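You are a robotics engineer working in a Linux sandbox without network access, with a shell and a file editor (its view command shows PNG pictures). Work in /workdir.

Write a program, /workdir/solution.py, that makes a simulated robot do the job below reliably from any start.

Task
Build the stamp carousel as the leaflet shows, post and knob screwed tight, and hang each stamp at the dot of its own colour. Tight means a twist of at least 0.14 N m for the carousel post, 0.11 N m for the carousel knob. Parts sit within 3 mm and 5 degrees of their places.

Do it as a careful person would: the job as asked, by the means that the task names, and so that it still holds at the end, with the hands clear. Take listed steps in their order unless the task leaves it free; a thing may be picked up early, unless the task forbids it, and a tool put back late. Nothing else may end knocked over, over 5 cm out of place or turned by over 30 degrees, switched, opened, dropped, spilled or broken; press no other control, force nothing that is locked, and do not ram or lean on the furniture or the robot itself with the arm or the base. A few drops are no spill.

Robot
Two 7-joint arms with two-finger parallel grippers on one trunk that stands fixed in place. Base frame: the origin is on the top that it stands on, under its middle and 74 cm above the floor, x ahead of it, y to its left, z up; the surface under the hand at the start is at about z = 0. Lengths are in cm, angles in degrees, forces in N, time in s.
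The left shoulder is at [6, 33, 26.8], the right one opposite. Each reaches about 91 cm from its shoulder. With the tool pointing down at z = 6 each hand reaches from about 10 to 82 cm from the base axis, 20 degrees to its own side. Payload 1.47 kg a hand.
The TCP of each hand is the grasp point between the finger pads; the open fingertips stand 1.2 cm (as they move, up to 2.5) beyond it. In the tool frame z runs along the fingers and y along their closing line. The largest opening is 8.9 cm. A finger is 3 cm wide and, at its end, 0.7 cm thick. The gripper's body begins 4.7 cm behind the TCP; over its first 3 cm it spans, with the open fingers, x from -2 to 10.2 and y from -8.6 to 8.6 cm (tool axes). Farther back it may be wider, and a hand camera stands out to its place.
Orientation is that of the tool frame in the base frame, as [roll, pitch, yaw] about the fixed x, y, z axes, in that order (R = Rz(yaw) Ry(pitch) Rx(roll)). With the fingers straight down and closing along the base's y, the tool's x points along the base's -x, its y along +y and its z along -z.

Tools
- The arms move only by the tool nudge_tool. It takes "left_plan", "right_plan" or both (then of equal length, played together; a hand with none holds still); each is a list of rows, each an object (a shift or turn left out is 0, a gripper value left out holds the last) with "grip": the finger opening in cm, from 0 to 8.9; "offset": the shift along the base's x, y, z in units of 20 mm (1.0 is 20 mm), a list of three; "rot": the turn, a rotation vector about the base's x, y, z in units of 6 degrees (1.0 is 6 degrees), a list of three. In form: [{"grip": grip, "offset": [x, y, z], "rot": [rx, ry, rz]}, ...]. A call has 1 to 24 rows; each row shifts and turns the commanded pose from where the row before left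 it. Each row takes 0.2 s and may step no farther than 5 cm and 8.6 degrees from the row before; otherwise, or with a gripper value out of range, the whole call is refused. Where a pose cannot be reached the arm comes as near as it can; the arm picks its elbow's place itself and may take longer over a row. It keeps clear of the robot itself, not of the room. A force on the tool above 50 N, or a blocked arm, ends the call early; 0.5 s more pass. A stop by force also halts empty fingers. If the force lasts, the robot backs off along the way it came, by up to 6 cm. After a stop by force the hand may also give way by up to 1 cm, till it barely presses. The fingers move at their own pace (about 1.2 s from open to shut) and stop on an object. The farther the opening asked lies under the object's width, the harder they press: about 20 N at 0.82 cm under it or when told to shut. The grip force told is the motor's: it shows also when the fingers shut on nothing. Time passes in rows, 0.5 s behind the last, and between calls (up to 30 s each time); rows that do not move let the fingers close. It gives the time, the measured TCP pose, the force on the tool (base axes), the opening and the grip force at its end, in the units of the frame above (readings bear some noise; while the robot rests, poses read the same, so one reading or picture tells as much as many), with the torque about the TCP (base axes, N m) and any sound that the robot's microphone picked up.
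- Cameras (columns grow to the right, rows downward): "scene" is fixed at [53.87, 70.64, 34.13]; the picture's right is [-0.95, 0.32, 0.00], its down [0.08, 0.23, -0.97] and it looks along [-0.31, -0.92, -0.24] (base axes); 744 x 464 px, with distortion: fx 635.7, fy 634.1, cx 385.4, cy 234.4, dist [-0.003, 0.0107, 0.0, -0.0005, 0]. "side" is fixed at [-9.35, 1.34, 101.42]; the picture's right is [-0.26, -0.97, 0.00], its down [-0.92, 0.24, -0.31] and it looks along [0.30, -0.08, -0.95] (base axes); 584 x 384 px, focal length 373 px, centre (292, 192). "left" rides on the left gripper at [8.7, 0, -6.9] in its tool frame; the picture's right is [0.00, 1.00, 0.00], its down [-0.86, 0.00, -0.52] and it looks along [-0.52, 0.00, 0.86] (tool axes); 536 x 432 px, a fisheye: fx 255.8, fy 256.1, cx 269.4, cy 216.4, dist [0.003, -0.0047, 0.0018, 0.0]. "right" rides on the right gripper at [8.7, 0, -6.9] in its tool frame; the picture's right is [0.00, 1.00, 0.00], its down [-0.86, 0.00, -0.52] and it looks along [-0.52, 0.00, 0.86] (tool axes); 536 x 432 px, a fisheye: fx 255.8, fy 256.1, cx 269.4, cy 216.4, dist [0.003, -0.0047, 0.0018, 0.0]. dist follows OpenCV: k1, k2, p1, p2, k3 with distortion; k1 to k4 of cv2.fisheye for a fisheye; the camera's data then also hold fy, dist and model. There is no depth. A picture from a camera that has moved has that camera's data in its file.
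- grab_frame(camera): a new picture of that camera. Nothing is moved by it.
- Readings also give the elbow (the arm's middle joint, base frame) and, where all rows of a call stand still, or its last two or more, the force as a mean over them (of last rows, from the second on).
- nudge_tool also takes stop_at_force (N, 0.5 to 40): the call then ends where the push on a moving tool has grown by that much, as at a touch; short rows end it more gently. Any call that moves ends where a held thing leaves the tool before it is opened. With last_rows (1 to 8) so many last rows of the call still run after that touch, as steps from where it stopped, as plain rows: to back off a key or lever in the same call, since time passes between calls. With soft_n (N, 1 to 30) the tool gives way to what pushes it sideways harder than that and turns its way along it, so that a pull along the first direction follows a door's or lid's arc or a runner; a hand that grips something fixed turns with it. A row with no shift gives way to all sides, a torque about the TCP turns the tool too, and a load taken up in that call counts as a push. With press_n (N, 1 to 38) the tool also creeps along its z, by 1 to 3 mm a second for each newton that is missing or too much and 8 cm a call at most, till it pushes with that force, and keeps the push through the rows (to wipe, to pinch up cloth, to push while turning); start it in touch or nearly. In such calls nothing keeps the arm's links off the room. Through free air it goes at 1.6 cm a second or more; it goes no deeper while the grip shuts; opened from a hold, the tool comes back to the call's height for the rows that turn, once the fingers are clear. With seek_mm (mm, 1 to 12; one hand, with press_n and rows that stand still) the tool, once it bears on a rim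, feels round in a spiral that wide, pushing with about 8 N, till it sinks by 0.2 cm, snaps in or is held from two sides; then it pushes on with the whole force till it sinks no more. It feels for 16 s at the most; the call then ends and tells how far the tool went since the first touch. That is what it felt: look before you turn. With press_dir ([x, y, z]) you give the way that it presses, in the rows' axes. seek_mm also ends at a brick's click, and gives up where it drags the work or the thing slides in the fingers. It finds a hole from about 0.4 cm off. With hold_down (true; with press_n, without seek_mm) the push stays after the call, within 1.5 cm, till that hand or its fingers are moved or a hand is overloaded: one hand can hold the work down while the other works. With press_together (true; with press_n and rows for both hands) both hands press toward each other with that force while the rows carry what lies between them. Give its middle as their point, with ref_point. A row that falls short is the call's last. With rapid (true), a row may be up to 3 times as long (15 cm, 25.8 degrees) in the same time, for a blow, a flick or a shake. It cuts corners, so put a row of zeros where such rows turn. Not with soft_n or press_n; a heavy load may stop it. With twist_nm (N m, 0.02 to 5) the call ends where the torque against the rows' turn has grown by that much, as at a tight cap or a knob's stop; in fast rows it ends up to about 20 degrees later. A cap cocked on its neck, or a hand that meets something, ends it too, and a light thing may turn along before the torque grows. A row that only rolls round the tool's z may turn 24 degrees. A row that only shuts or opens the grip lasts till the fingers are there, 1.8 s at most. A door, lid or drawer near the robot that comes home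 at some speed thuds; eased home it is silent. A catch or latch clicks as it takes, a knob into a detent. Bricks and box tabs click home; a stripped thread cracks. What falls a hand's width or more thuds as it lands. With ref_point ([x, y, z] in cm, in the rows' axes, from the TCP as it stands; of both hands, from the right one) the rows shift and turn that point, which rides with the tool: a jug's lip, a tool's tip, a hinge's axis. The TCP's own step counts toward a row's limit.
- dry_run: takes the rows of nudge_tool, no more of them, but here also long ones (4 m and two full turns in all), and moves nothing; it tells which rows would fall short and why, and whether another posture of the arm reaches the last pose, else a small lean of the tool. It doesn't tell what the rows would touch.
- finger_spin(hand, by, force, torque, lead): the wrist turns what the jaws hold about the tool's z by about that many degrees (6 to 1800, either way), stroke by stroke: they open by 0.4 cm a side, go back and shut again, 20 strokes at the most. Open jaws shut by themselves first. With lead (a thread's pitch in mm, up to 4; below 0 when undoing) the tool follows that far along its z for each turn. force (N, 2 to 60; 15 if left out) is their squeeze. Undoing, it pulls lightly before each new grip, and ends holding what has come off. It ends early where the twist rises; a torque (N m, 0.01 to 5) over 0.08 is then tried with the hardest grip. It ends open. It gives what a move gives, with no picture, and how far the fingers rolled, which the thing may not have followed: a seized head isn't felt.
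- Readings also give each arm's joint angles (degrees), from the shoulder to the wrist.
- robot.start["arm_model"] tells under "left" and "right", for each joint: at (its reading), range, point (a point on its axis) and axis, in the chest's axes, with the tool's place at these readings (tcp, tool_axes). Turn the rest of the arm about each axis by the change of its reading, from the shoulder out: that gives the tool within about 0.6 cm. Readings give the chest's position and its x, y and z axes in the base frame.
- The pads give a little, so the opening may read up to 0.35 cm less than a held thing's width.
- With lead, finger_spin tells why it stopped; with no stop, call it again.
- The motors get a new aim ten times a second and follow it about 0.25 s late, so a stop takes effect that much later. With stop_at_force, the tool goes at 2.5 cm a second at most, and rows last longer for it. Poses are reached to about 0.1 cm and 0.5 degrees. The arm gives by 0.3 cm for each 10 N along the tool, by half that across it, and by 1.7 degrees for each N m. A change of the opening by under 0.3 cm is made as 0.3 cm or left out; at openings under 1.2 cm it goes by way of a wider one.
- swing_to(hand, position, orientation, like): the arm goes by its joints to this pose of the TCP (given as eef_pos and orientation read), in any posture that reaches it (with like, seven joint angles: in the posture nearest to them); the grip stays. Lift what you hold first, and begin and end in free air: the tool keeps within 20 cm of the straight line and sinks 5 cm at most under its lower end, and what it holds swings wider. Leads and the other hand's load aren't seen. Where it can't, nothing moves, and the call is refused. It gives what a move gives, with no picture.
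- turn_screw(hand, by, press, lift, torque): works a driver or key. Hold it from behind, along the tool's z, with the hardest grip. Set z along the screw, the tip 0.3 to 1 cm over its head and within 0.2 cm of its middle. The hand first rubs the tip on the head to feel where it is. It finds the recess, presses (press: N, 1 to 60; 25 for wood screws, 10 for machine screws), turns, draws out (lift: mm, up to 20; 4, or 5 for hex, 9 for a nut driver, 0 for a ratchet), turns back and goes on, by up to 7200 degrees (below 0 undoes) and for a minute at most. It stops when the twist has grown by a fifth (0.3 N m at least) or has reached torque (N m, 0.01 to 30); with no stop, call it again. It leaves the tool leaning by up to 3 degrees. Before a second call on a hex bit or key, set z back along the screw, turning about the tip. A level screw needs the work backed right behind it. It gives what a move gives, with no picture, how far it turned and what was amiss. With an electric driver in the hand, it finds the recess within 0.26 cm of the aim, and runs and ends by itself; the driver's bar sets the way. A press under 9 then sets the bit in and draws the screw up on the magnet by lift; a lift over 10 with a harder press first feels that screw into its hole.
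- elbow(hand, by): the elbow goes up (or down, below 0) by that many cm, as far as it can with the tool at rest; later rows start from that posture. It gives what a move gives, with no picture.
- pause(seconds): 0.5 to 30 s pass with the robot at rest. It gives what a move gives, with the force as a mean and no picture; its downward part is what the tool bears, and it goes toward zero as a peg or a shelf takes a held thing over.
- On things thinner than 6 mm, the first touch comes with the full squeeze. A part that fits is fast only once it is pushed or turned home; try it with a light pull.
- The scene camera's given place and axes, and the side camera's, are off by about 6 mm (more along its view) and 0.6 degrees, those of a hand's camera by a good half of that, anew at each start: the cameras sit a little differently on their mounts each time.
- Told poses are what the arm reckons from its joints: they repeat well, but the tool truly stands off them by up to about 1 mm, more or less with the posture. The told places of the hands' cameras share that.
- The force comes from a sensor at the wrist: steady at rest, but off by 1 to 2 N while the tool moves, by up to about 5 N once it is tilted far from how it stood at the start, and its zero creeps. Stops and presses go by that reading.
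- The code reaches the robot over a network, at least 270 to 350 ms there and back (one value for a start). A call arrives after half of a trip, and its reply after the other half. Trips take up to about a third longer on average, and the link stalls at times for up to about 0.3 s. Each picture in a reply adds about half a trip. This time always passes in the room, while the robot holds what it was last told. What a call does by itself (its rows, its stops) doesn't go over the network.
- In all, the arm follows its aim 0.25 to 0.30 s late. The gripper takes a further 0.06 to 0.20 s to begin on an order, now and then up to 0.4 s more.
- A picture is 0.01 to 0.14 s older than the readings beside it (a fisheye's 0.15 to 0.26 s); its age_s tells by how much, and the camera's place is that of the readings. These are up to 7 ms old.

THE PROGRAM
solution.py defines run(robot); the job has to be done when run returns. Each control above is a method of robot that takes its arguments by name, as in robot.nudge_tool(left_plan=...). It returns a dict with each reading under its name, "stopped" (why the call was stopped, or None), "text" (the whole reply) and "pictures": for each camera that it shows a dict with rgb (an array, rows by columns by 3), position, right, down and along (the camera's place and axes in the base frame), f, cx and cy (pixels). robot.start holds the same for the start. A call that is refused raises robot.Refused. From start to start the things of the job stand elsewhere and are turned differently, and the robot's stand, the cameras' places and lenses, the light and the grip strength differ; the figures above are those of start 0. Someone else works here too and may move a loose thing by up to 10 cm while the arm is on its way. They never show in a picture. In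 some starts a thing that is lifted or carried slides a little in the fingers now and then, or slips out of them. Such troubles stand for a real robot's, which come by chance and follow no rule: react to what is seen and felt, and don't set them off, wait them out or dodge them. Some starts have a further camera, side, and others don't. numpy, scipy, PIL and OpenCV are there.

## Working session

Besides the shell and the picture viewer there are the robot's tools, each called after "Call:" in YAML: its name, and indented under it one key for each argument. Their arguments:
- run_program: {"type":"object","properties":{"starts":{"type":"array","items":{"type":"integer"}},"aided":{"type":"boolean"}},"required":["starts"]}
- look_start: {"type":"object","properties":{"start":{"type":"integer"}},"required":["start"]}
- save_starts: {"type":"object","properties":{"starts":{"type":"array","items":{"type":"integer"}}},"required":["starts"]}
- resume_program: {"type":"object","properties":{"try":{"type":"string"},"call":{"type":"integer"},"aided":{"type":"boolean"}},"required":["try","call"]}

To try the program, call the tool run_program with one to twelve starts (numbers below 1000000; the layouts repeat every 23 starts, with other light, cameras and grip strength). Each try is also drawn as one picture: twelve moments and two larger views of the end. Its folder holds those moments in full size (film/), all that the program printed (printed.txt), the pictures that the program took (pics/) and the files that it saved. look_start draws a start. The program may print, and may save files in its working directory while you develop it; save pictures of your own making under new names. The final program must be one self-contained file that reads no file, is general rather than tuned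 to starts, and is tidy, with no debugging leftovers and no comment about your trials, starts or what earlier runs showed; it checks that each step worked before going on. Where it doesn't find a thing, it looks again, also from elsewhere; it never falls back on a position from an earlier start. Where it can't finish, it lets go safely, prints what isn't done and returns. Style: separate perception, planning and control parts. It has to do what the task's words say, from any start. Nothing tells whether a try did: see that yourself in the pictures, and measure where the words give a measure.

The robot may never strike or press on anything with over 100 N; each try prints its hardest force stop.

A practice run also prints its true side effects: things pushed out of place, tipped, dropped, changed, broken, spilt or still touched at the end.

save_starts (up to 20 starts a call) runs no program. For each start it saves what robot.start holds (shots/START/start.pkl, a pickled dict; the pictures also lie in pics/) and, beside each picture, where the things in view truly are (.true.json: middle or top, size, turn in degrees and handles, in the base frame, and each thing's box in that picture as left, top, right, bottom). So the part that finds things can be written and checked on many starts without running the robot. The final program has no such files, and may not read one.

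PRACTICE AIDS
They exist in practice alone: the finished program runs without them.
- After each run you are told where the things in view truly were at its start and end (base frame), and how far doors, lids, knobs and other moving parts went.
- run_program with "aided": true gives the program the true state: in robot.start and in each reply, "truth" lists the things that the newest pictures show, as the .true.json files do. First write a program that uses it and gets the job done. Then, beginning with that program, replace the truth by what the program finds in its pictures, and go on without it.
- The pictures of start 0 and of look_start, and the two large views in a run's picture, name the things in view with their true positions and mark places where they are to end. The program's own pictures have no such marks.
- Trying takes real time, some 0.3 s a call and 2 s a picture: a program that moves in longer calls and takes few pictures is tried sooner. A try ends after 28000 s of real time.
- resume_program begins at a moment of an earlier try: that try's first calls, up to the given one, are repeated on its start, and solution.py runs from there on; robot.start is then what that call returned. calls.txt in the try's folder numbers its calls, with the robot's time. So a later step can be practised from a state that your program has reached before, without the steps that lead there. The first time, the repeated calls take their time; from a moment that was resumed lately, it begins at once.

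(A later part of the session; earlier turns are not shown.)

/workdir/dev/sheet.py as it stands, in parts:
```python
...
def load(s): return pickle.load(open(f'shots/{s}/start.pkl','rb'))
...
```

View /workdir/v/side_2.png

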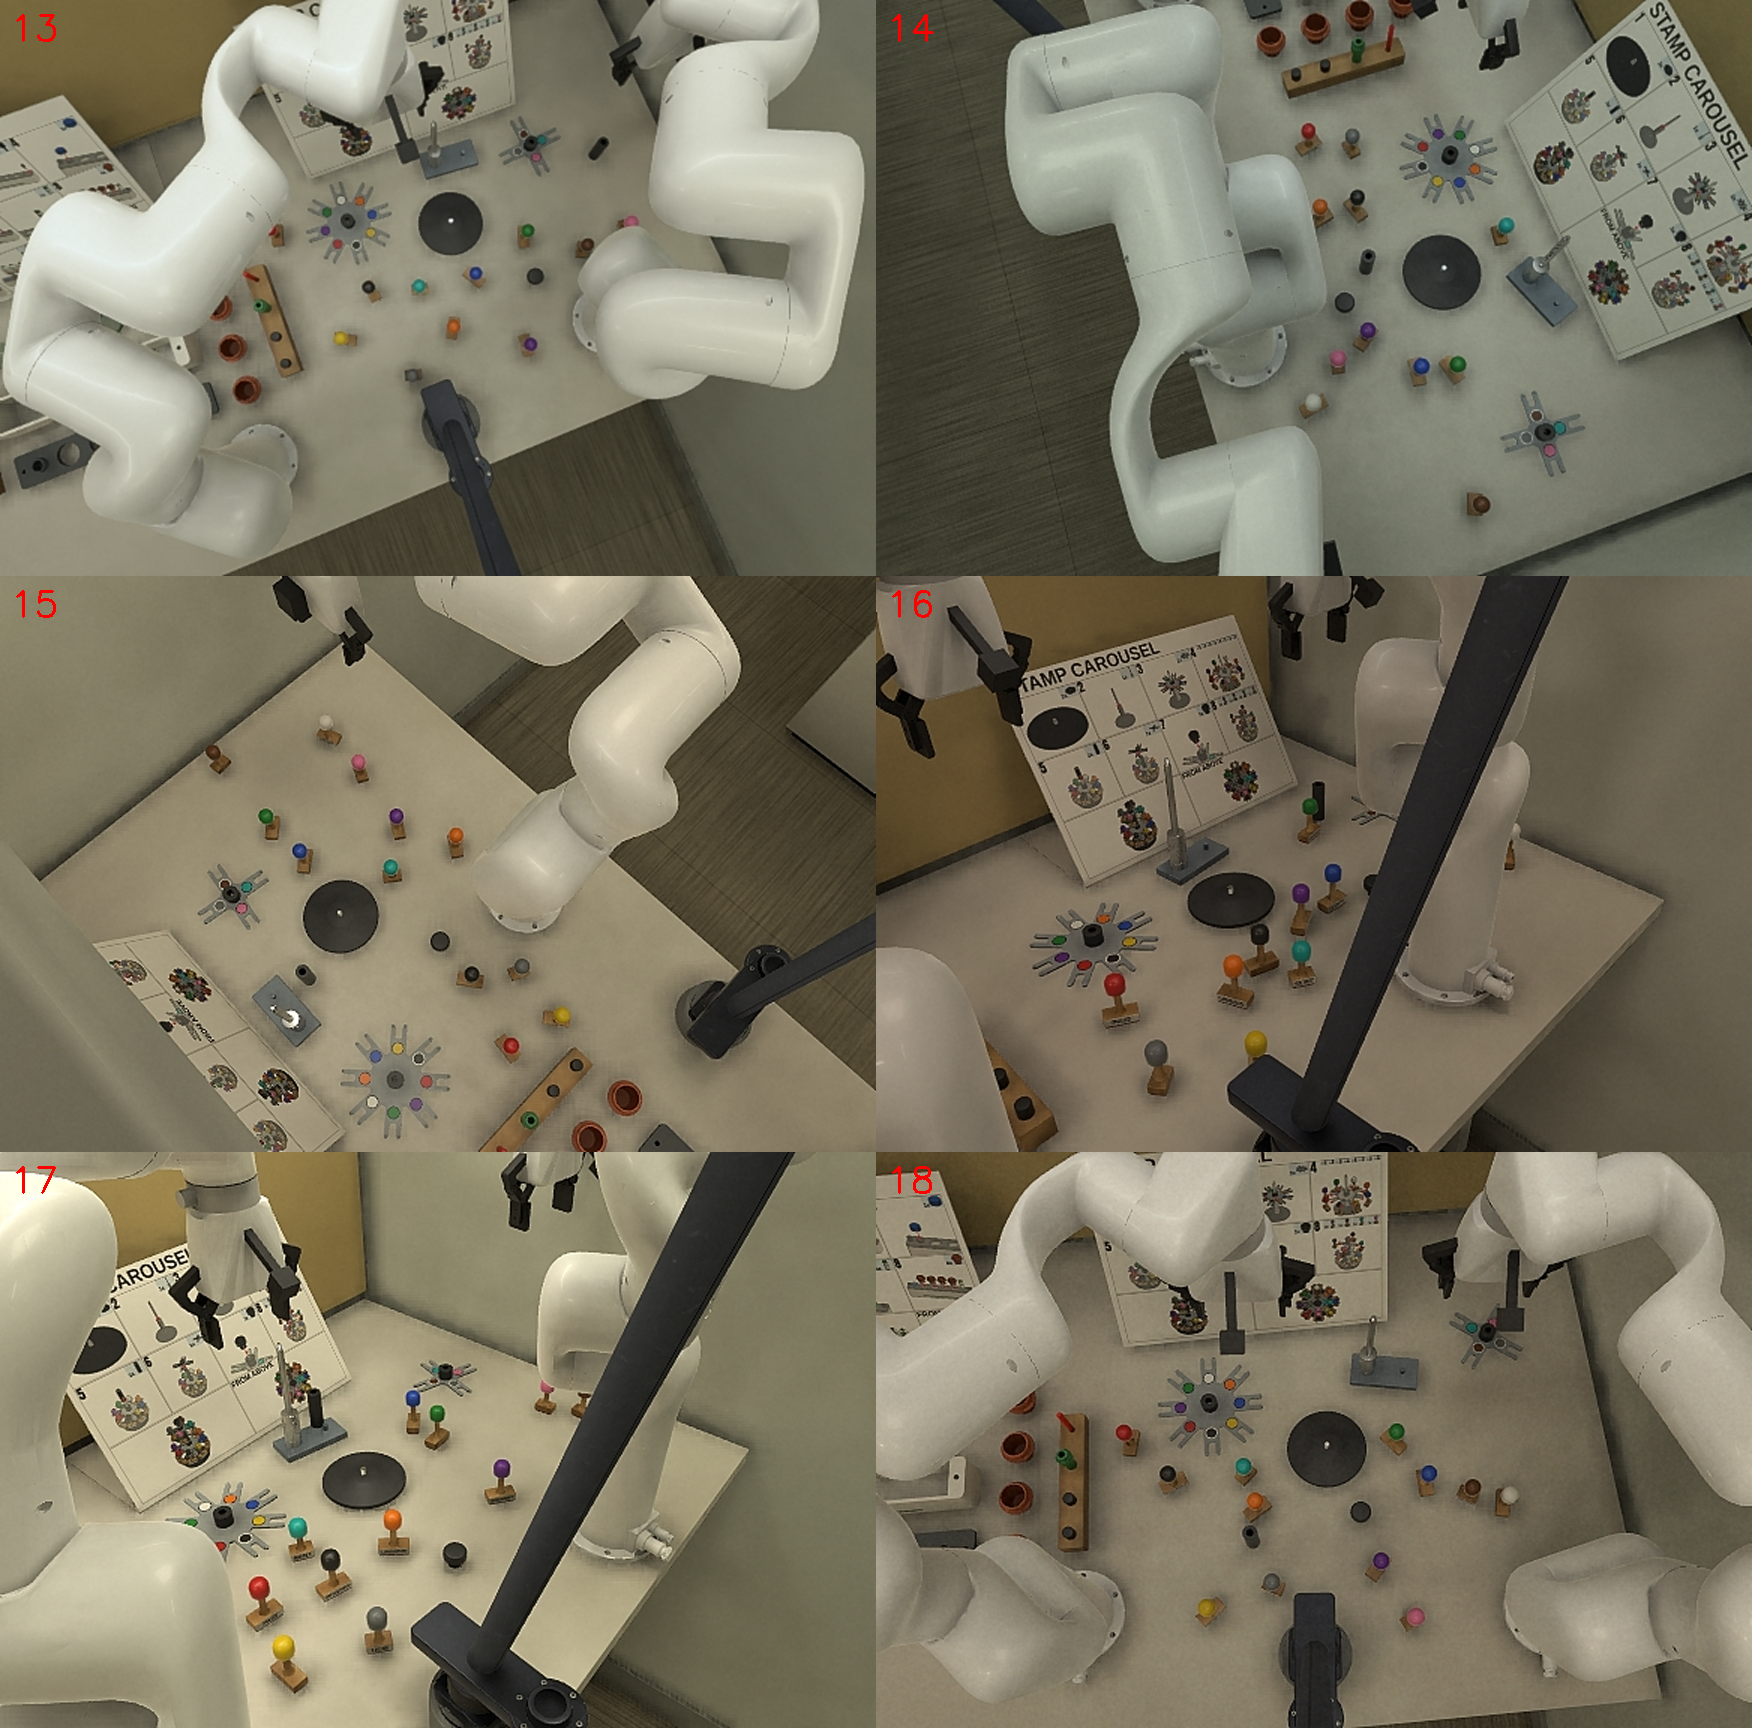

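```bash
cd /workdir; cat > dev/cam.py <<'E'
import numpy as np,cv2,json,pickle,glob
def rays(c,uv):
    uv=np.atleast_2d(np.asarray(uv,float))
    x=(uv[:,0]-c['cx'])/c['f']; y=(uv[:,1]-c['cy'])/c.get('fy',c['f'])
    m=c.get('model')
    if m=='fisheye':
        k=c['dist']; rd=np.hypot(x,y)+1e-12; th=rd.copy()
        for _ in range(8):
            t2=th*th; th=rd/(1+t2*(k[0]+t2*(k[1]+t2*(k[2]+t2*k[3]))))
        d=np.stack([np.sin(th)*x/rd,np.sin(th)*y/rd,np.cos(th)],1)
    else:
        if m=='radial':
            p=cv2.undistortPoints(np.stack([x,y],1)[:,None],np.eye(3),np.array(c['dist'],float))[:,0]; x,y=p.T
        d=np.stack([x,y,np.ones_like(x)],1); d/=np.linalg.norm(d,axis=1)[:,None]
    return d@np.array([c['right'],c['down'],c['along']])
def proj(c,P):
    P=np.asarray(P,float); sh=P.shape[:-1]
    q=(P.reshape(-1,3)-np.array(c['position']))@np.array([c['right'],c['down'],c['along']]).T
    m=c.get('model')
    if m=='fisheye':
        k=c['dist']; r=np.hypot(q[:,0],q[:,1])+1e-12; th=np.arctan2(r,q[:,2]); t2=th*th
        s=th*(1+t2*(k[0]+t2*(k[1]+t2*(k[2]+t2*k[3]))))/r; x=q[:,0]*s; y=q[:,1]*s
    else:
        x=q[:,0]/q[:,2]; y=q[:,1]/q[:,2]
        if m=='radial':
            k1,k2,p1,p2,k3=c['dist']; r2=x*x+y*y; s=1+r2*(k1+r2*(k2+r2*k3))
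            x,y=x*s+2*p1*x*y+p2*(r2+2*x*x),y*s+p1*(r2+2*y*y)+2*p2*x*y
    return np.stack([x*c['f']+c['cx'],y*c.get('fy',c['f'])+c['cy']],1).reshape(*sh,2)
def onz(c,uv,z=0):
    d=rays(c,uv); p=np.array(c['position']); return p+d*((z-p[2])/d[:,2])[:,None]
def tri(cs,uvs):
    A=np.zeros((3,3)); b=np.zeros(3)
    for c,uv in zip(cs,uvs):
        d=rays(c,uv)[0]; M=np.eye(3)-np.outer(d,d); A+=M; b+=M@np.array(c['position'])
    return np.linalg.solve(A,b)
def start(s): return pickle.load(open(f'/workdir/shots/{s}/start.pkl','rb'))
def pic(path):
    c=json.load(open(path[:-4]+'.json')); c['rgb']=cv2.imread(path)[...,::-1].copy(); return c
def warp(c,o,ex,ey,w,h,res):
    u,v=np.meshgrid((np.arange(int(w*res))+.5)/res-w/2,(np.arange(int(h*res))+.5)/res-h/2)
    P=np.array(o,float)+u[...,None]*np.array(ex,float)+v[...,None]*np.array(ey,float)
    m=proj(c,P).astype(np.float32); return cv2.remap(c['rgb'],m[...,0],m[...,1],cv2.INTER_CUBIC)
def truth(s):
    T={}
    for f in glob.glob(f'/workdir/shots/{s}/pics/*.true.json'):
        for t in json.load(open(f))['things']: T[t['name']]=t
    return T
E
cd dev; python3 -c "
from cam import *
np.set_printoptions(precision=2,suppress=True)
P=start(0)['pictures']; L,S,D=P['left'],P['scene'],P['side']
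k=lambda *a:np.array(a)/2.5
print('leaf bottom',onz(L,[k(240,493),k(850,485)],0.3), tri([L,S],[k(850,485),k(443,1055)]))
print('leaf top right',onz(L,[k(240,493)],0.3), tri([S,D],[k(108,308),k(842,-70)]))
print('post tip',tri([L,S],[k(507,578),k(527,510)]),tri([L,D],[k(507,578),k(655,197)]))
print('post collar',tri([L,S],[k(560,441),k(541,742)]))
print('plate',onz(L,[k(437,370),k(615,357),k(620,443),k(447,451)],1.2))
print('knob',tri([S,D],[k(1085,730),k(776,509)]))
print('wall',onz(D,[k(955,45),k(1198,607),k(420,170)]))
print('mast',tri([S,D],[k(1378,630),k(680,615)]),tri([S,D],[k(1333,613),k(727,605)]))
"
```

```text
leaf bottom [[ 54.61 -31.77   0.3 ]
 [ 54.73  10.84   0.3 ]] [54.93 10.68  0.75]
leaf top right [[ 54.61 -31.77   0.3 ]] [ 70.3  -31.81  27.24]
post tip [49.41 -5.76 19.14] [50.04 -6.21 17.26]
post collar [49.41 -5.79  7.6 ]
plate [[ 46.74 -13.86   1.2 ]
 [ 46.46  -3.46   1.2 ]
 [ 51.62  -3.37   1.2 ]
 [ 51.85 -13.99   1.2 ]]
knob [ 18.03 -11.32   2.89]
wall [[ 75.14 -52.65   0.  ]
 [ -4.36 -53.09   0.  ]
 [ 73.87  20.51   0.  ]]
mast [ 7.43  1.8  11.7 ] [ 7.26 -2.86 11.42]
```

```bash
cd /workdir; cat > dev/ctl.py <<'E'
import numpy as np
from scipy.spatial.transform import Rotation as Rot
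def R_of(rpy): return Rot.from_euler('xyz',rpy,degrees=True).as_matrix()
def rz(a): return Rot.from_euler('z',a,degrees=True).as_matrix()
def ry(a): return Rot.from_euler('y',a,degrees=True).as_matrix()
def rx(a): return Rot.from_euler('x',a,degrees=True).as_matrix()
DOWN=np.diag([-1.,1,-1])
CAM=np.array([8.7,0,-6.9])
class Ctl:
    def __init__(s,robot):
        s.r=robot; s.st=robot.start
    def pose(s,h): return np.array(s.st[h+'_eef_pos']),R_of(s.st[h+'_orientation'])
    def show(s,h,tag=''):
        t=s.st; print(tag,h,'t',t['clock'],t[h+'_eef_pos'],t[h+'_orientation'],'F',t[h+'_contact_force'],'M',t[h+'_moment'],'gap',t[h+'_finger_gap'],t[h+'_finger_force'],'q',t[h+'_joint angles'],t['stopped'])
    def move(s,h,p,R=None,grip=None,step=4.,rstep=8.,**kw):
        p0,R0=s.pose(h); R=R0 if R is None else R
        d=np.array(p,float)-p0; w=Rot.from_matrix(R@R0.T).as_rotvec(degrees=True)
        n=int(max(1,np.ceil(np.linalg.norm(d)/step),np.ceil(np.linalg.norm(w)/rstep)))
        row={'offset':list(d/n/2),'rot':list(w/n/6)}
        if grip is not None: row['grip']=grip
        while n>0:
            k=min(n,24); n-=k
            s.st=s.r.nudge_tool(**{h+'_plan':[row]*k},**kw)
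            if s.st['stopped']: break
        s.show(h,'move'); return s.st
    def grip(s,h,g):
        s.st=s.r.nudge_tool(**{h+'_plan':[{'grip':g}]}); s.show(h,'grip')
    def cam(s,h,c,R,**kw):
        s.move(h,np.array(c)-R@CAM,R,**kw)
        return s.r.grab_frame(camera=h)
E
cat dev/ctl.py > solution.py; cat >> solution.py <<'E'
def run(robot):
    c=Ctl(robot)
    R=ry(-29)@DOWN
    def leaf(u,y,d=14.5): return np.array([54.7+.5*u,y,.866*u])+d*np.array([-.866,0,.5])
    r=c.move('left',[46,8,34]); print(r.keys(), r['text']); print({k:list(v) for k,v in r['pictures'].items()})
    for u,y in [(27,5),(27,-5),(27,-14),(20,-14),(20,-5),(20,5),(12,8)]:
        r=c.cam('left',leaf(u,y),R)
    print(r.keys(), r['text'])
    c.move('left',[45,15,30],DOWN)
    for u,y in [(27,-25),(20,-25),(12,-22)]:
        c.cam('right',leaf(u,y),R)
    c.move('right',[45,-25,30],DOWN)
    R=ry(31)@DOWN
    c.cam('right',[43.5,-39.8,20],R)
    c.cam('left',[42.9,8.7,22],R)
    c.cam('left',[42.9,8.7,15],R)
E
```

```text
(no output)
```

Call:
run_program:
  starts: [0]

```text
start 0: the program ran to its end; ended at 41 s after 29 calls; force stops 0; side effects: none; picture: runs/003_start0/film.png
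truly, at the start (base frame, cm): carousel foot middle [36.2, -13.7, 1.4], turned -167.0 degrees; spacer tube middle [50.0, -21.6, 3.1], turned 51.0 degrees; large fork disc middle [42.9, 8.7, 1.1], turned -83.0 degrees; black knob stamp middle [30.0, 7.7, 3.4], turned 59.0 degrees; yellow knob stamp middle [15.8, 18.9, 3.4], turned -64.0 degrees; blue knob stamp middle [35.1, -25.2, 3.4], turned -2.0 degrees; orange knob stamp middle [21.8, 1.6, 3.4], turned -119.0 degrees; white knob stamp middle [20.0, -36.1, 3.4], turned -61.0 degrees; green knob stamp middle [41.0, -28.3, 3.4], turned -12.0 degrees; purple knob stamp middle [21.3, -21.3, 3.4], turned -135.0 degrees; red knob stamp middle [29.3, 16.4, 3.4], turned 70.0 degrees; small fork disc middle [43.5, -39.8, 1.1], turned -89.0 degrees; pink knob stamp middle [27.0, -35.1, 3.1], turned 7.0 degrees; teal knob stamp middle [19.0, -4.3, 3.1], turned 63.0 degrees; brown knob stamp middle [27.7, -40.1, 3.1], turned -174.0 degrees; grey knob stamp middle [8.2, 1.1, 3.1], turned -20.0 degrees
truly, at the end (base frame, cm): carousel foot middle [36.2, -13.7, 1.4], turned -167.0 degrees; spacer tube middle [50.0, -21.6, 3.1], turned 51.0 degrees; large fork disc middle [42.9, 8.7, 1.1], turned -83.0 degrees; black knob stamp middle [30.0, 7.7, 3.4], turned 59.0 degrees; yellow knob stamp middle [15.8, 18.9, 3.4], turned -64.0 degrees; blue knob stamp middle [35.1, -25.2, 3.4], turned -2.0 degrees; orange knob stamp middle [21.8, 1.6, 3.4], turned -119.0 degrees; white knob stamp middle [20.0, -36.1, 3.4], turned -61.0 degrees; green knob stamp middle [41.0, -28.3, 3.4], turned -12.0 degrees; purple knob stamp middle [21.3, -21.3, 3.4], turned -135.0 degrees; red knob stamp middle [29.3, 16.4, 3.4], turned 70.0 degrees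; small fork disc middle [43.5, -39.8, 1.1], turned -89.0 degrees; pink knob stamp middle [27.0, -35.1, 3.1], turned 7.0 degrees; teal knob stamp middle [19.0, -4.3, 3.1], turned 63.0 degrees; brown knob stamp middle [27.7, -40.1, 3.1], turned -174.0 degrees; grey knob stamp middle [8.2, 1.1, 3.1], turned -20.0 degrees
F [0.2, -0.3, -0.2] M [0.05, 0.03, 0.01] gap 8.89 0.1 q [21.9, 18.9, 7.0, 92.6, -22.4, 44.5, -139.0] None
move left t 7.4 [66.6, -5.13, 28.81] [179.6, 29.1, 179.8] F [-0.1, -0.3, -0.6] M [0.04, -0.03, 0.02] gap 8.89 0.1 q [31.1, 31.7, 8.1, 72.9, -26.8, 54.6, -131.3] None
move left t 9.6 [66.62, -13.96, 28.89] [-179.6, 28.8, -179.9] F [0.1, -0.6, -0.2] M [0.08, 0.0, 0.04] gap 8.89 0.0 q [39.9, 51.0, 8.0, 40.6, -27.4, 68.6, -130.6] None
move left t 12.3 [63.09, -14.08, 22.7] [179.9, 29.0, 179.8] F [0.1, -0.2, -0.1] M [0.03, 0.03, 0.01] gap 8.89 0.1 q [39.9, 41.3, 7.5, 66.6, -31.0, 54.7, -121.2] None
move left t 14.4 [63.1, -5.0, 22.77] [180.0, 29.0, 179.8] F [-0.3, -0.1, -0.5] M [0.03, -0.05, 0.02] gap 8.89 0.2 q [33.5, 27.1, 5.3, 89.4, -29.1, 43.6, -124.7] None
move left t 16.4 [63.06, 4.93, 22.68] [179.9, 28.9, -179.9] F [0.0, -0.2, -0.1] M [0.04, 0.01, 0.02] gap 8.89 0.0 q [24.6, 16.5, 4.9, 105.6, -26.8, 35.2, -131.9] None
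move left t 18.6 [59.18, 8.01, 15.95] [-180.0, 29.1, -179.8] F [-0.1, -0.5, 0.4] M [0.08, 0.01, 0.01] gap 8.89 0.0 q [24.8, 13.8, 1.8, 120.8, -35.5, 22.9, -123.1] None
dict_keys(['stopped', 'text', 'taken', 'pictures']) taken
move left t 22.2 [44.99, 15.13, 29.85] [179.9, 0.2, 180.0] F [0.0, 0.0, 0.1] M [0.0, 0.01, 0.0] gap 8.89 0.1 q [18.9, -9.9, 5.4, 115.9, 0.7, 73.8, -156.0] None
move right t 25.7 [66.57, -25.16, 28.81] [179.9, 29.2, 179.9] F [0.3, 0.0, -0.2] M [0.0, 0.03, 0.01] gap 8.89 0.1 q [-102.9, -21.4, 104.2, 109.4, 28.3, 38.0, 169.5] None
move right t 28.5 [63.17, -24.88, 22.82] [-179.8, 28.7, 180.0] F [0.4, 0.3, 0.0] M [-0.05, 0.06, -0.02] gap 8.89 0.0 q [-93.3, -27.1, 97.5, 120.6, 42.0, 32.0, 160.5] None
move right t 30.7 [59.1, -22.02, 15.76] [179.7, 29.3, 179.9] F [0.1, 0.0, 0.5] M [0.0, 0.07, 0.0] gap 8.89 0.0 q [-90.1, -26.6, 104.9, 131.3, 51.1, 19.1, 157.3] None
move right t 33.3 [44.94, -24.98, 29.97] [180.0, -0.1, -180.0] F [-0.1, -0.1, -0.7] M [0.01, 0.02, 0.0] gap 8.89 0.0 q [-59.9, -33.8, 56.1, 119.8, 27.8, 81.9, 166.8] None
move right t 35.8 [47.44, -39.92, 9.56] [179.7, -31.3, -179.5] F [0.0, 0.3, -1.0] M [-0.04, 0.08, 0.03] gap 8.89 0.1 q [-135.4, -45.8, 116.0, 104.2, 28.6, 87.5, 147.2] None
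move left t 38.4 [46.8, 8.7, 11.58] [-179.9, -31.4, 179.9] F [0.4, 0.1, 0.1] M [-0.05, 0.03, 0.02] gap 8.89 0.1 q [20.8, 31.0, 4.5, 93.4, 10.7, 84.5, -158.5] None
move left t 40.4 [46.8, 8.68, 4.6] [-179.9, -30.9, 180.0] F [0.4, 0.1, 0.1] M [-0.05, 0.01, 0.02] gap 8.89 0.1 q [20.6, 36.9, 5.1, 96.2, 10.1, 75.5, -159.6] None
```

```bash
cd /workdir; ls runs/003_start0 runs/003_start0/pics | head -100; head -c 2500 runs/003_start0/printed.txt; head -20 runs/003_start0/calls.txt | cut -c1-200
```

```text
runs/003_start0:
calls.txt
film
film.png
pics
printed.txt
solution.py

runs/003_start0/pics:
000_left.json
000_left.png
000_right.json
000_right.png
000_scene.json
000_scene.png
000_side.json
000_side.png
004_left.json
004_left.png
006_left.json
006_left.png
008_left.json
008_left.png
011_left.json
011_left.png
013_left.json
013_left.png
015_left.json
015_left.png
018_left.json
018_left.png
022_right.json
022_right.png
024_right.json
024_right.png
026_right.json
026_right.png
030_right.json
030_right.png
033_left.json
033_left.png
035_left.json
035_left.png
move left t 2.2 [46.01, 7.9, 34.04] [179.9, -0.1, 179.9] F [0.1, 0.0, 0.0] M [-0.01, 0.02, -0.01] gap 8.89 0.1 q [21.8, -1.2, 10.2, 99.8, 0.2, 81.5, -148.2] None
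dict_keys(['stopped', 'text', 'clock', 'left_eef_pos', 'left_orientation', 'left_contact_force', 'left_moment', 'left_finger_gap', 'left_finger_force', 'left_joint angles', 'left_elbow', 'right_eef_pos', 'right_orientation', 'right_contact_force', 'right_moment', 'right_finger_gap', 'right_finger_force', 'right_joint angles', 'right_elbow', "left joints allow a turn about the tool's z of", 'chest position', 'chest axes', 'pictures']) clock: 2.2
left_eef_pos: [46.01, 7.9, 34.04]
left_orientation: [179.9, -0.1, 179.9]
left_contact_force: [0.1, 0.0, 0.0]
left_moment: [-0.01, 0.02, -0.01]
left_finger_gap: 8.89
left_finger_force: 0.1
left_joint angles: [21.8, -1.2, 10.2, 99.8, 0.2, 81.5, -148.2]
left_elbow: [9.91, 30.39, 56.19]
right_eef_pos: [40.26, -43.83, 30.18]
right_orientation: [-180.0, -0.1, 180.0]
right_contact_force: [0.2, -0.3, 0.3]
right_moment: [0.04, 0.03, 0.0]
right_finger_gap: 8.89
right_finger_force: 0.0
right_joint angles: [-56.4, -28.0, 31.3, 127.1, 14.5, 77.9, 148.7]
right_elbow: [2.8, -23.31, 54.81]
left joints allow a turn about the tool's z of: [20.0, -320.0]
chest position: [0.01, 0.0, 26.81]
chest axes: [[1.0, 0.0, 0.0], [0.0, 1.0, 0.0], [0.0, 0.0, 1.0]]
{}
move left t 5.2 [66.53, 5.22, 28.79] [-179.8, 29.1, -179.8] F [0.2, -0.3, -0.2] M [0.05, 0.03, 0.01] gap 8.89 0.1 q [21.9, 18.9, 7.0, 92.6, -22.4, 44.5, -139.0] None
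move left t 7.4 [66.6, -5.13, 28.81] [179.6, 29.1, 179.8] F [-0.1, -0.3, -0.6] M [0.04, -0.03, 0.02] gap 8.89 0.1 q [31.1, 31.7, 8.1, 72.9, -26.8, 54.6, -131.3] None
move left t 9.6 [66.62, -13.96, 28.89] [-179.6, 28.8, -179.9] F [0.1, -0.6, -0.2] M [0.08, 0.0, 0.04] gap 8.89 0.0 q [39.9, 51.0, 8.0, 40.6, -27.4, 68.6, -130.6] None
move left t 12.3 [63.09, -14.08, 22.7] [179.9, 29.0, 179.8] F [0.1, -0.2, -0.1] M [0.03, 0.03, 0.01] gap 8.89 0.1 q [39.9, 41.3, 7.5, 66.6, -31.0, 54.7, -121.2] None
move left t 14.4 [63.1, -5.0, 22.77] [180.0, 29.0, 179.8] F [-0.3, -0.1, -0.5] M [0.03, -0.05, 0.02] gap 8.89 0.2 q [33.5, 27.1, 5.3, 89.4, -29.1, 43.6, -124.7] None
move left t 16.4 [63.06, 4.93, 22.68] [179.9, 28.9, -179.9] F [0.0, -0.2, -0.1] M [0.04, 0.01, 0.02] gap 8.89 0.0 q [24.6, 16.5, 4.9, 105.6, -26.8, 35.2, -131.9] None
move left t 18.6 [59.18, 8.01, 15.95] [-180.0, 29.1, -179.8] F [-0.1, -0.5, 0.4] M [0.08, 0.01, 0.01] gap 8.89 0.0 q [24.8, 13.8, 1.8, 120.8, -351 2.2 s nudge_tool
2 5.2 s nudge_tool
3 5.5 s grab_frame
4 7.4 s nudge_tool
5 7.9 s grab_frame
6 9.6 s nudge_tool
7 10.0 s grab_frame
8 12.3 s nudge_tool
9 12.6 s grab_frame
10 14.4 s nudge_tool
11 14.8 s grab_frame
12 16.4 s nudge_tool
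13 16.8 s grab_frame
14 18.6 s nudge_tool
15 19.0 s grab_frame
16 22.2 s nudge_tool
17 25.7 s nudge_tool
18 26.1 s grab_frame
19 28.5 s nudge_tool
20 28.9 s grab_frame
```

```bash
cd /workdir/dev; python3 -c "
from cam import *
d='../runs/003_start0/pics/'
res=40
ex=np.array([0,-1.,0]); ey=-np.array([.5,0,.866]); o=np.array([54.75,-10.5,0.4])-ey*15.5
W,H=44,32
u,v=np.meshgrid((np.arange(W*res)+.5)/res-W/2,(np.arange(H*res)+.5)/res-H/2)
P=o+u[...,None]*ex+v[...,None]*ey
best=np.full(u.shape,1e9); out=np.zeros(u.shape+(3,),np.uint8)
for f in ['004_left','006_left','008_left','011_left','013_left','015_left','018_left','022_right','024_right','026_right']:
    c=pic(d+f+'.png'); im=warp(c,o,ex,ey,W,H,res); m=proj(c,P)
    dist=np.linalg.norm(P-c['position'],axis=2); dist[(m[...,1]>255)|(m[...,1]<2)|(np.hypot(m[...,0]-269,m[...,1]-216)>270)]=1e9
    k=dist<best; out[k]=im[k]; best[k]=dist[k]
cv2.imwrite('../v/leaf.png',np.clip(out[...,::-1]*1.3,0,255))
ims=[cv2.resize(pic(d+f+'.png')['rgb'][...,::-1],None,fx=1.7,fy=1.7,interpolation=cv2.INTER_CUBIC) for f in ['030_right','035_left']]
cv2.imwrite('../v/a.png',np.hstack(ims))
"
```

```text
[ WARN:0@5.113] global loadsave.cpp:1063 imwrite_ Unsupported depth image for selected encoder is fallbacked to CV_8U.
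```

View /workdir/v/leaf.png

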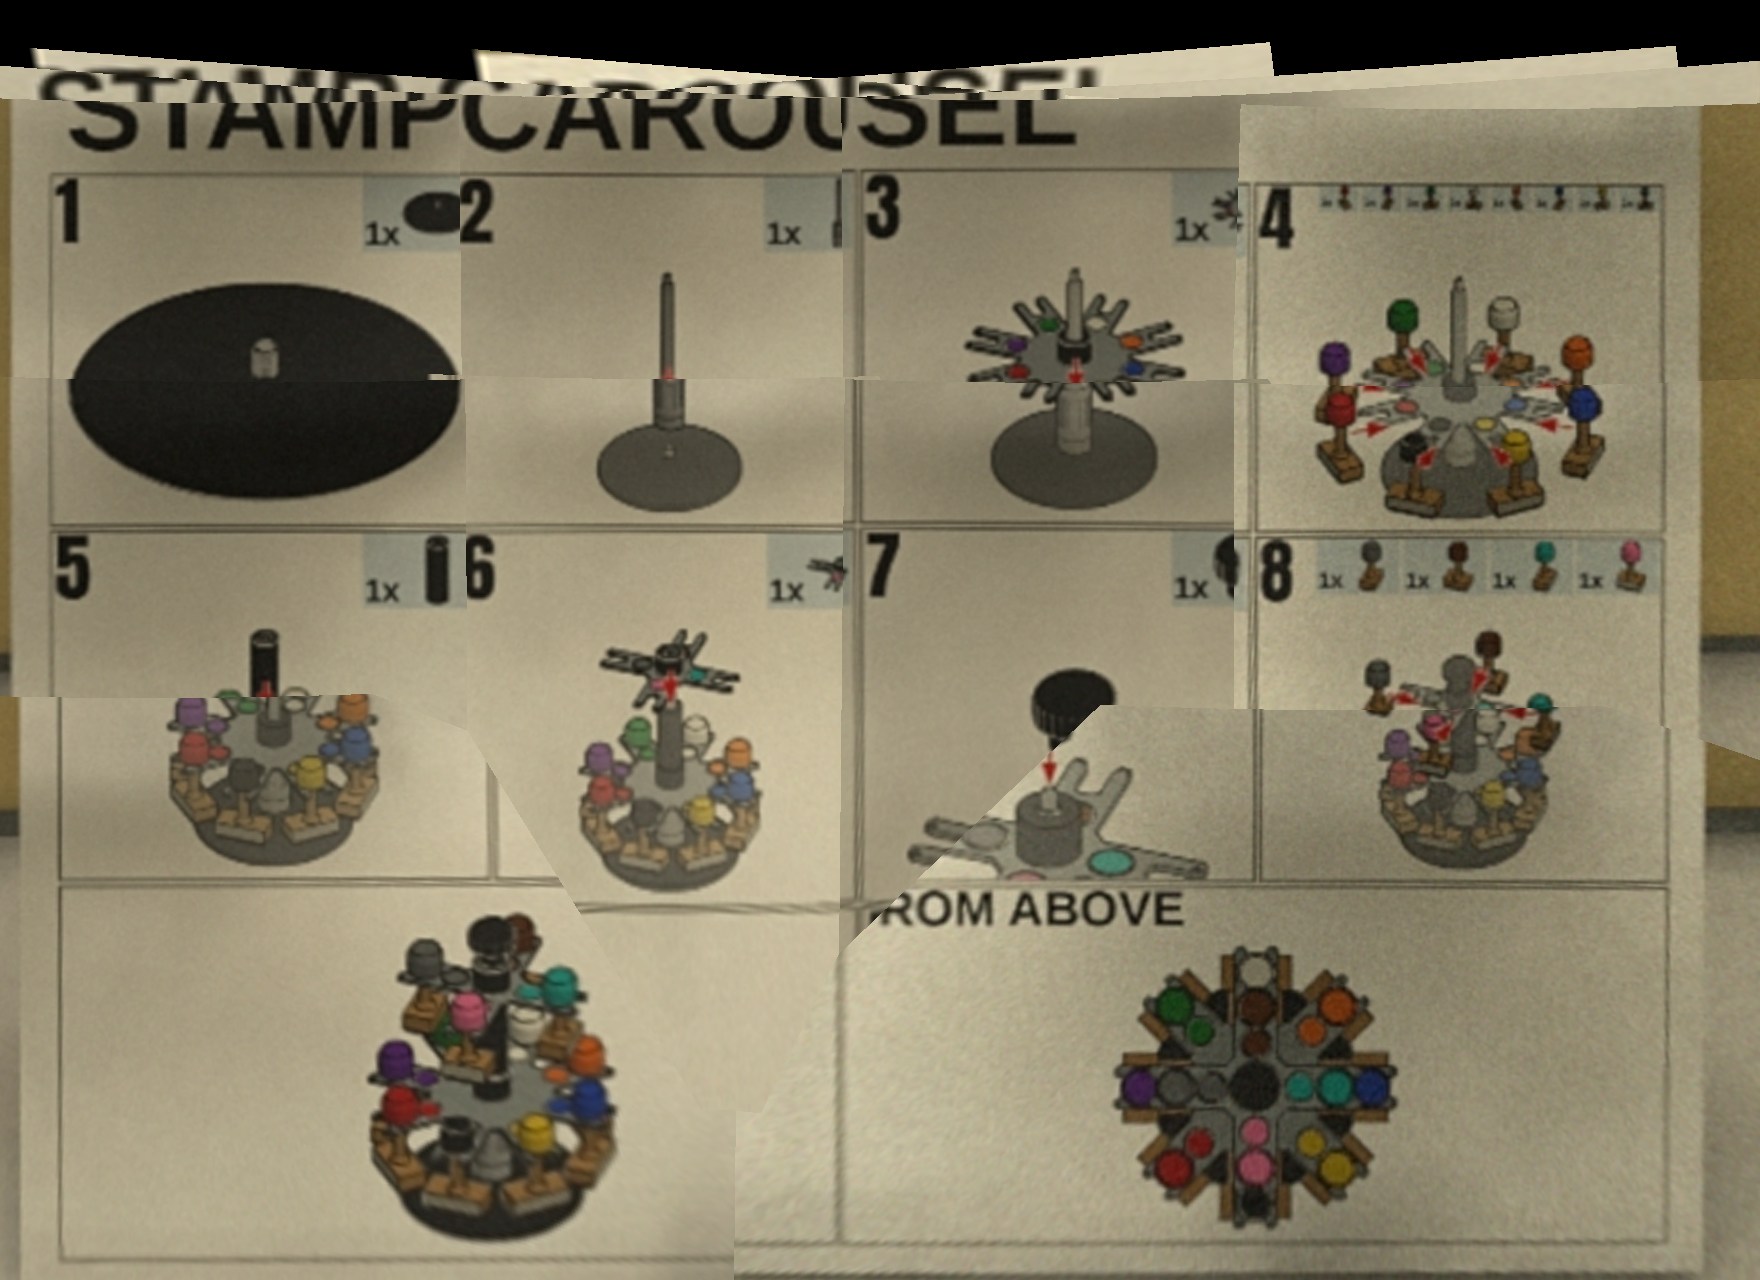

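View /workdir/v/a.png

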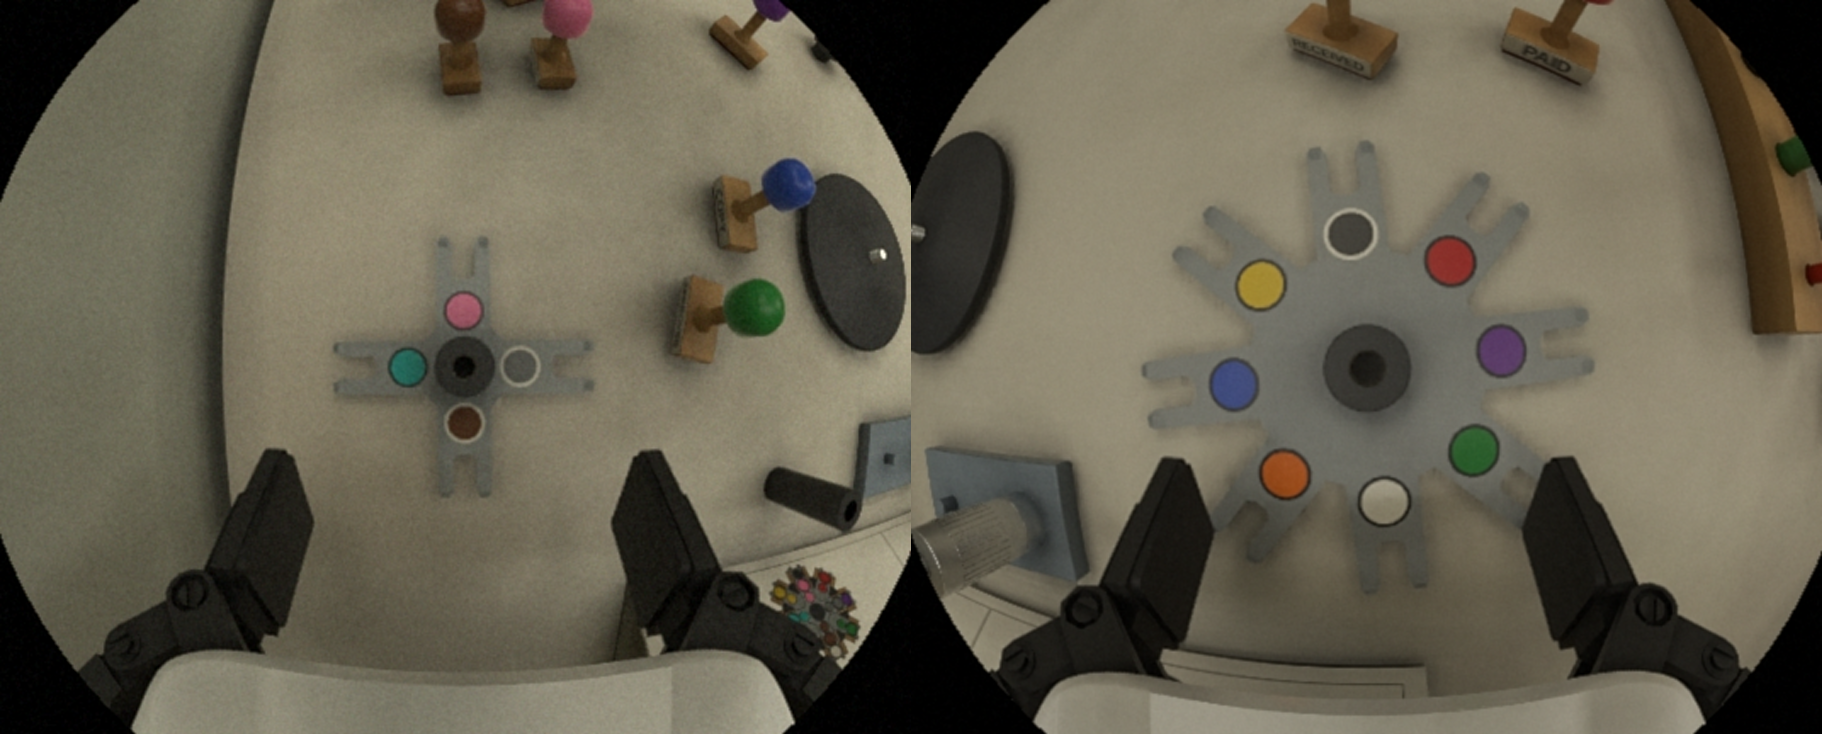

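```bash
cd /workdir/dev; python3 -c "
from cam import *
d='../runs/003_start0/pics/'
ex=np.array([0,-1.,0]); ey=-np.array([.5,0,.866]); o=np.array([54.75,-10.5,0.4])-ey*15.5
def at(px,py): return o+ex*(px/40-22)+ey*(py/40-16)
ims=[]
for f,p in [('018_left',(500,1070)),('026_right',(1255,1085)),('022_right',(1455,350)),('024_right',(1455,710))]:
    ims.append(np.clip(warp(pic(d+f+'.png'),at(*p),ex,ey,11,9.5,65)[...,::-1]*1.4,0,255).astype(np.uint8))
cv2.imwrite('../v/a.png',np.vstack([np.hstack(ims[:2]),np.hstack(ims[2:])]))
"
```

```text
(no output)
```

View /workdir/v/a.png

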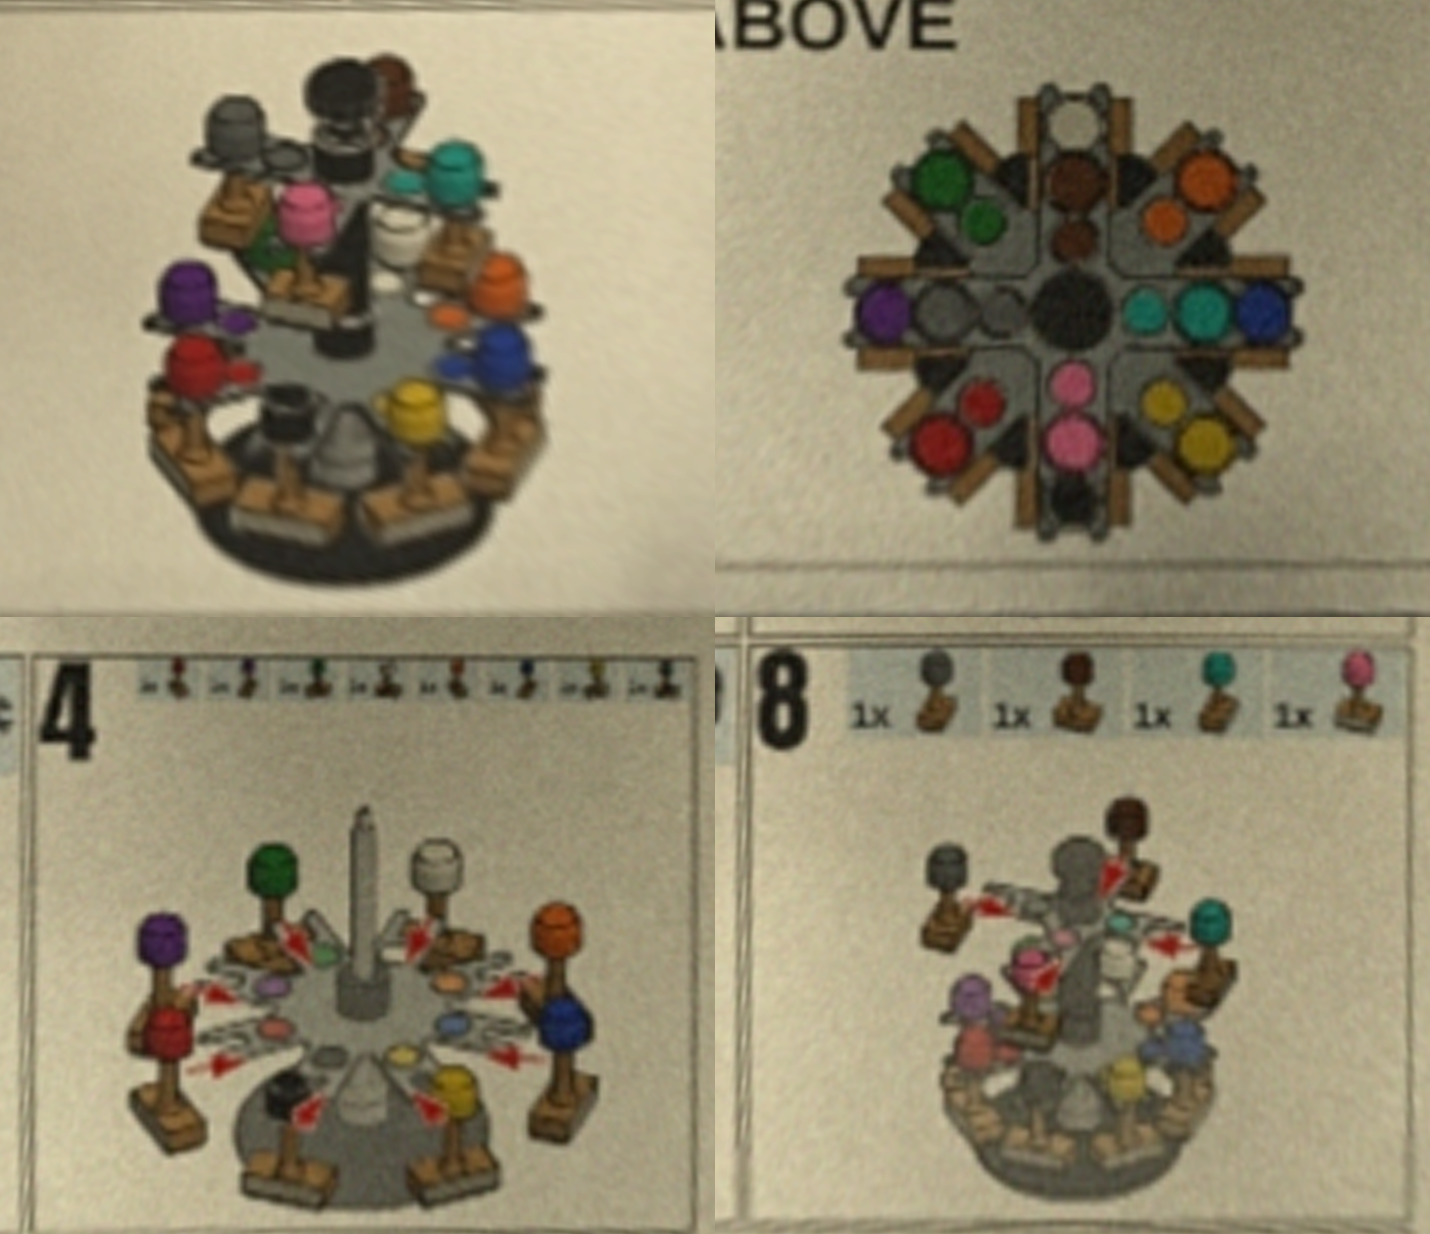

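```bash
cd /workdir
cat dev/ctl.py > solution.py; cat >> solution.py <<'E'
import pickle
def run(robot):
    c=Ctl(robot); log=[]
    def shot(h,tag,cam=None):
        r=robot.grab_frame(camera=cam or h); log.append((tag,h,{k:v for k,v in c.st.items()},r['pictures'][cam or h]))
    def aim(h,tag,pt,d,yaw,elev):
        # camera looks at pt from distance d; elev: angle of the view from straight down; yaw 0: camera on the -x side
        R=rz(yaw)@ry(31-elev)@DOWN
        al=R@np.array([-.515,0,.857])
        c.move(h,np.array(pt)-al*d-R@CAM,R); shot(h,tag)
    D=[42.9,8.7,0.3]
    for yaw in (0,60,120,180,240,300):
        c.move('left',[42.9,8.7,16],rz(yaw)@DOWN); shot('left','cal')
    for yaw in (180,90): c.move('left',[42.9,8.7,16],rz(yaw)@DOWN)
    for yaw,el,d in [(90,0,20),(0,0,20),(0,0,28),(0,45,20),(45,15,17)]: aim('left','cal',D,d,yaw,el)
    c.move('left',[35,10,22],DOWN)
    aim('left','stamp',[30,7.7,3.4],14,149,50)
    c.move('left',[35,10,22],rz(60)@DOWN)
    aim('left','stamp',[29.3,16.4,3.4],15,70,50)
    c.move('left',[35,15,25],rz(60)@DOWN)
    for yaw,g in [(72,8.9),(72,2.1),(162,2.1),(162,8.9),(252,2.1)]:
        c.move('left',[42,34,20],rz(yaw)@DOWN); c.grip('left',g); shot('left','grip','scene'); shot('left','own')
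    c.move('left',[35,40,30],rz(90)@DOWN,grip=8.9)
    c.move('right',[36,-14,26],DOWN)
    aim('right','post',[49.4,-5.8,17],16,0,45)
    aim('right','post',[49.4,-5.8,8],22,0,55)
    c.move('right',[36,-14,26],DOWN)
    aim('right','foot',[36.2,-13.7,1.5],15,0,40)
    aim('right','foot',[36.2,-13.7,1.5],15,0,0)
    c.move('right',[30,-14,22],rz(-90)@DOWN)
    c.move('right',[25,-12,22],rz(-180)@DOWN)
    aim('right','knob',[18,-11.3,1.5],15,-180,50)
    aim('right','knob',[18,-11.3,1.5],15,-180,20)
    aim('right','stamp',[19,-4.3,3.1],14,-207,45)
    c.move('right',[30,-5,25],rz(-180)@DOWN)
    c.move('right',[38,5,28],rz(-90)@DOWN)
    c.move('right',[42.9,8.7,28],DOWN)
    for yaw in (0,-60,-120,-180,-240):
        c.move('right',[42.9,8.7,16],rz(yaw)@DOWN); shot('right','cal')
    for yaw in (-180,-90,0): c.move('right',[42.9,8.7,16],rz(yaw)@DOWN)
    for yaw,el,d in [(0,0,20),(0,0,28),(0,45,20),(-45,15,17)]: aim('right','cal',D,d,yaw,el)
    pickle.dump(log,open('log.pkl','wb'))
E
```

```text
(no output)
```

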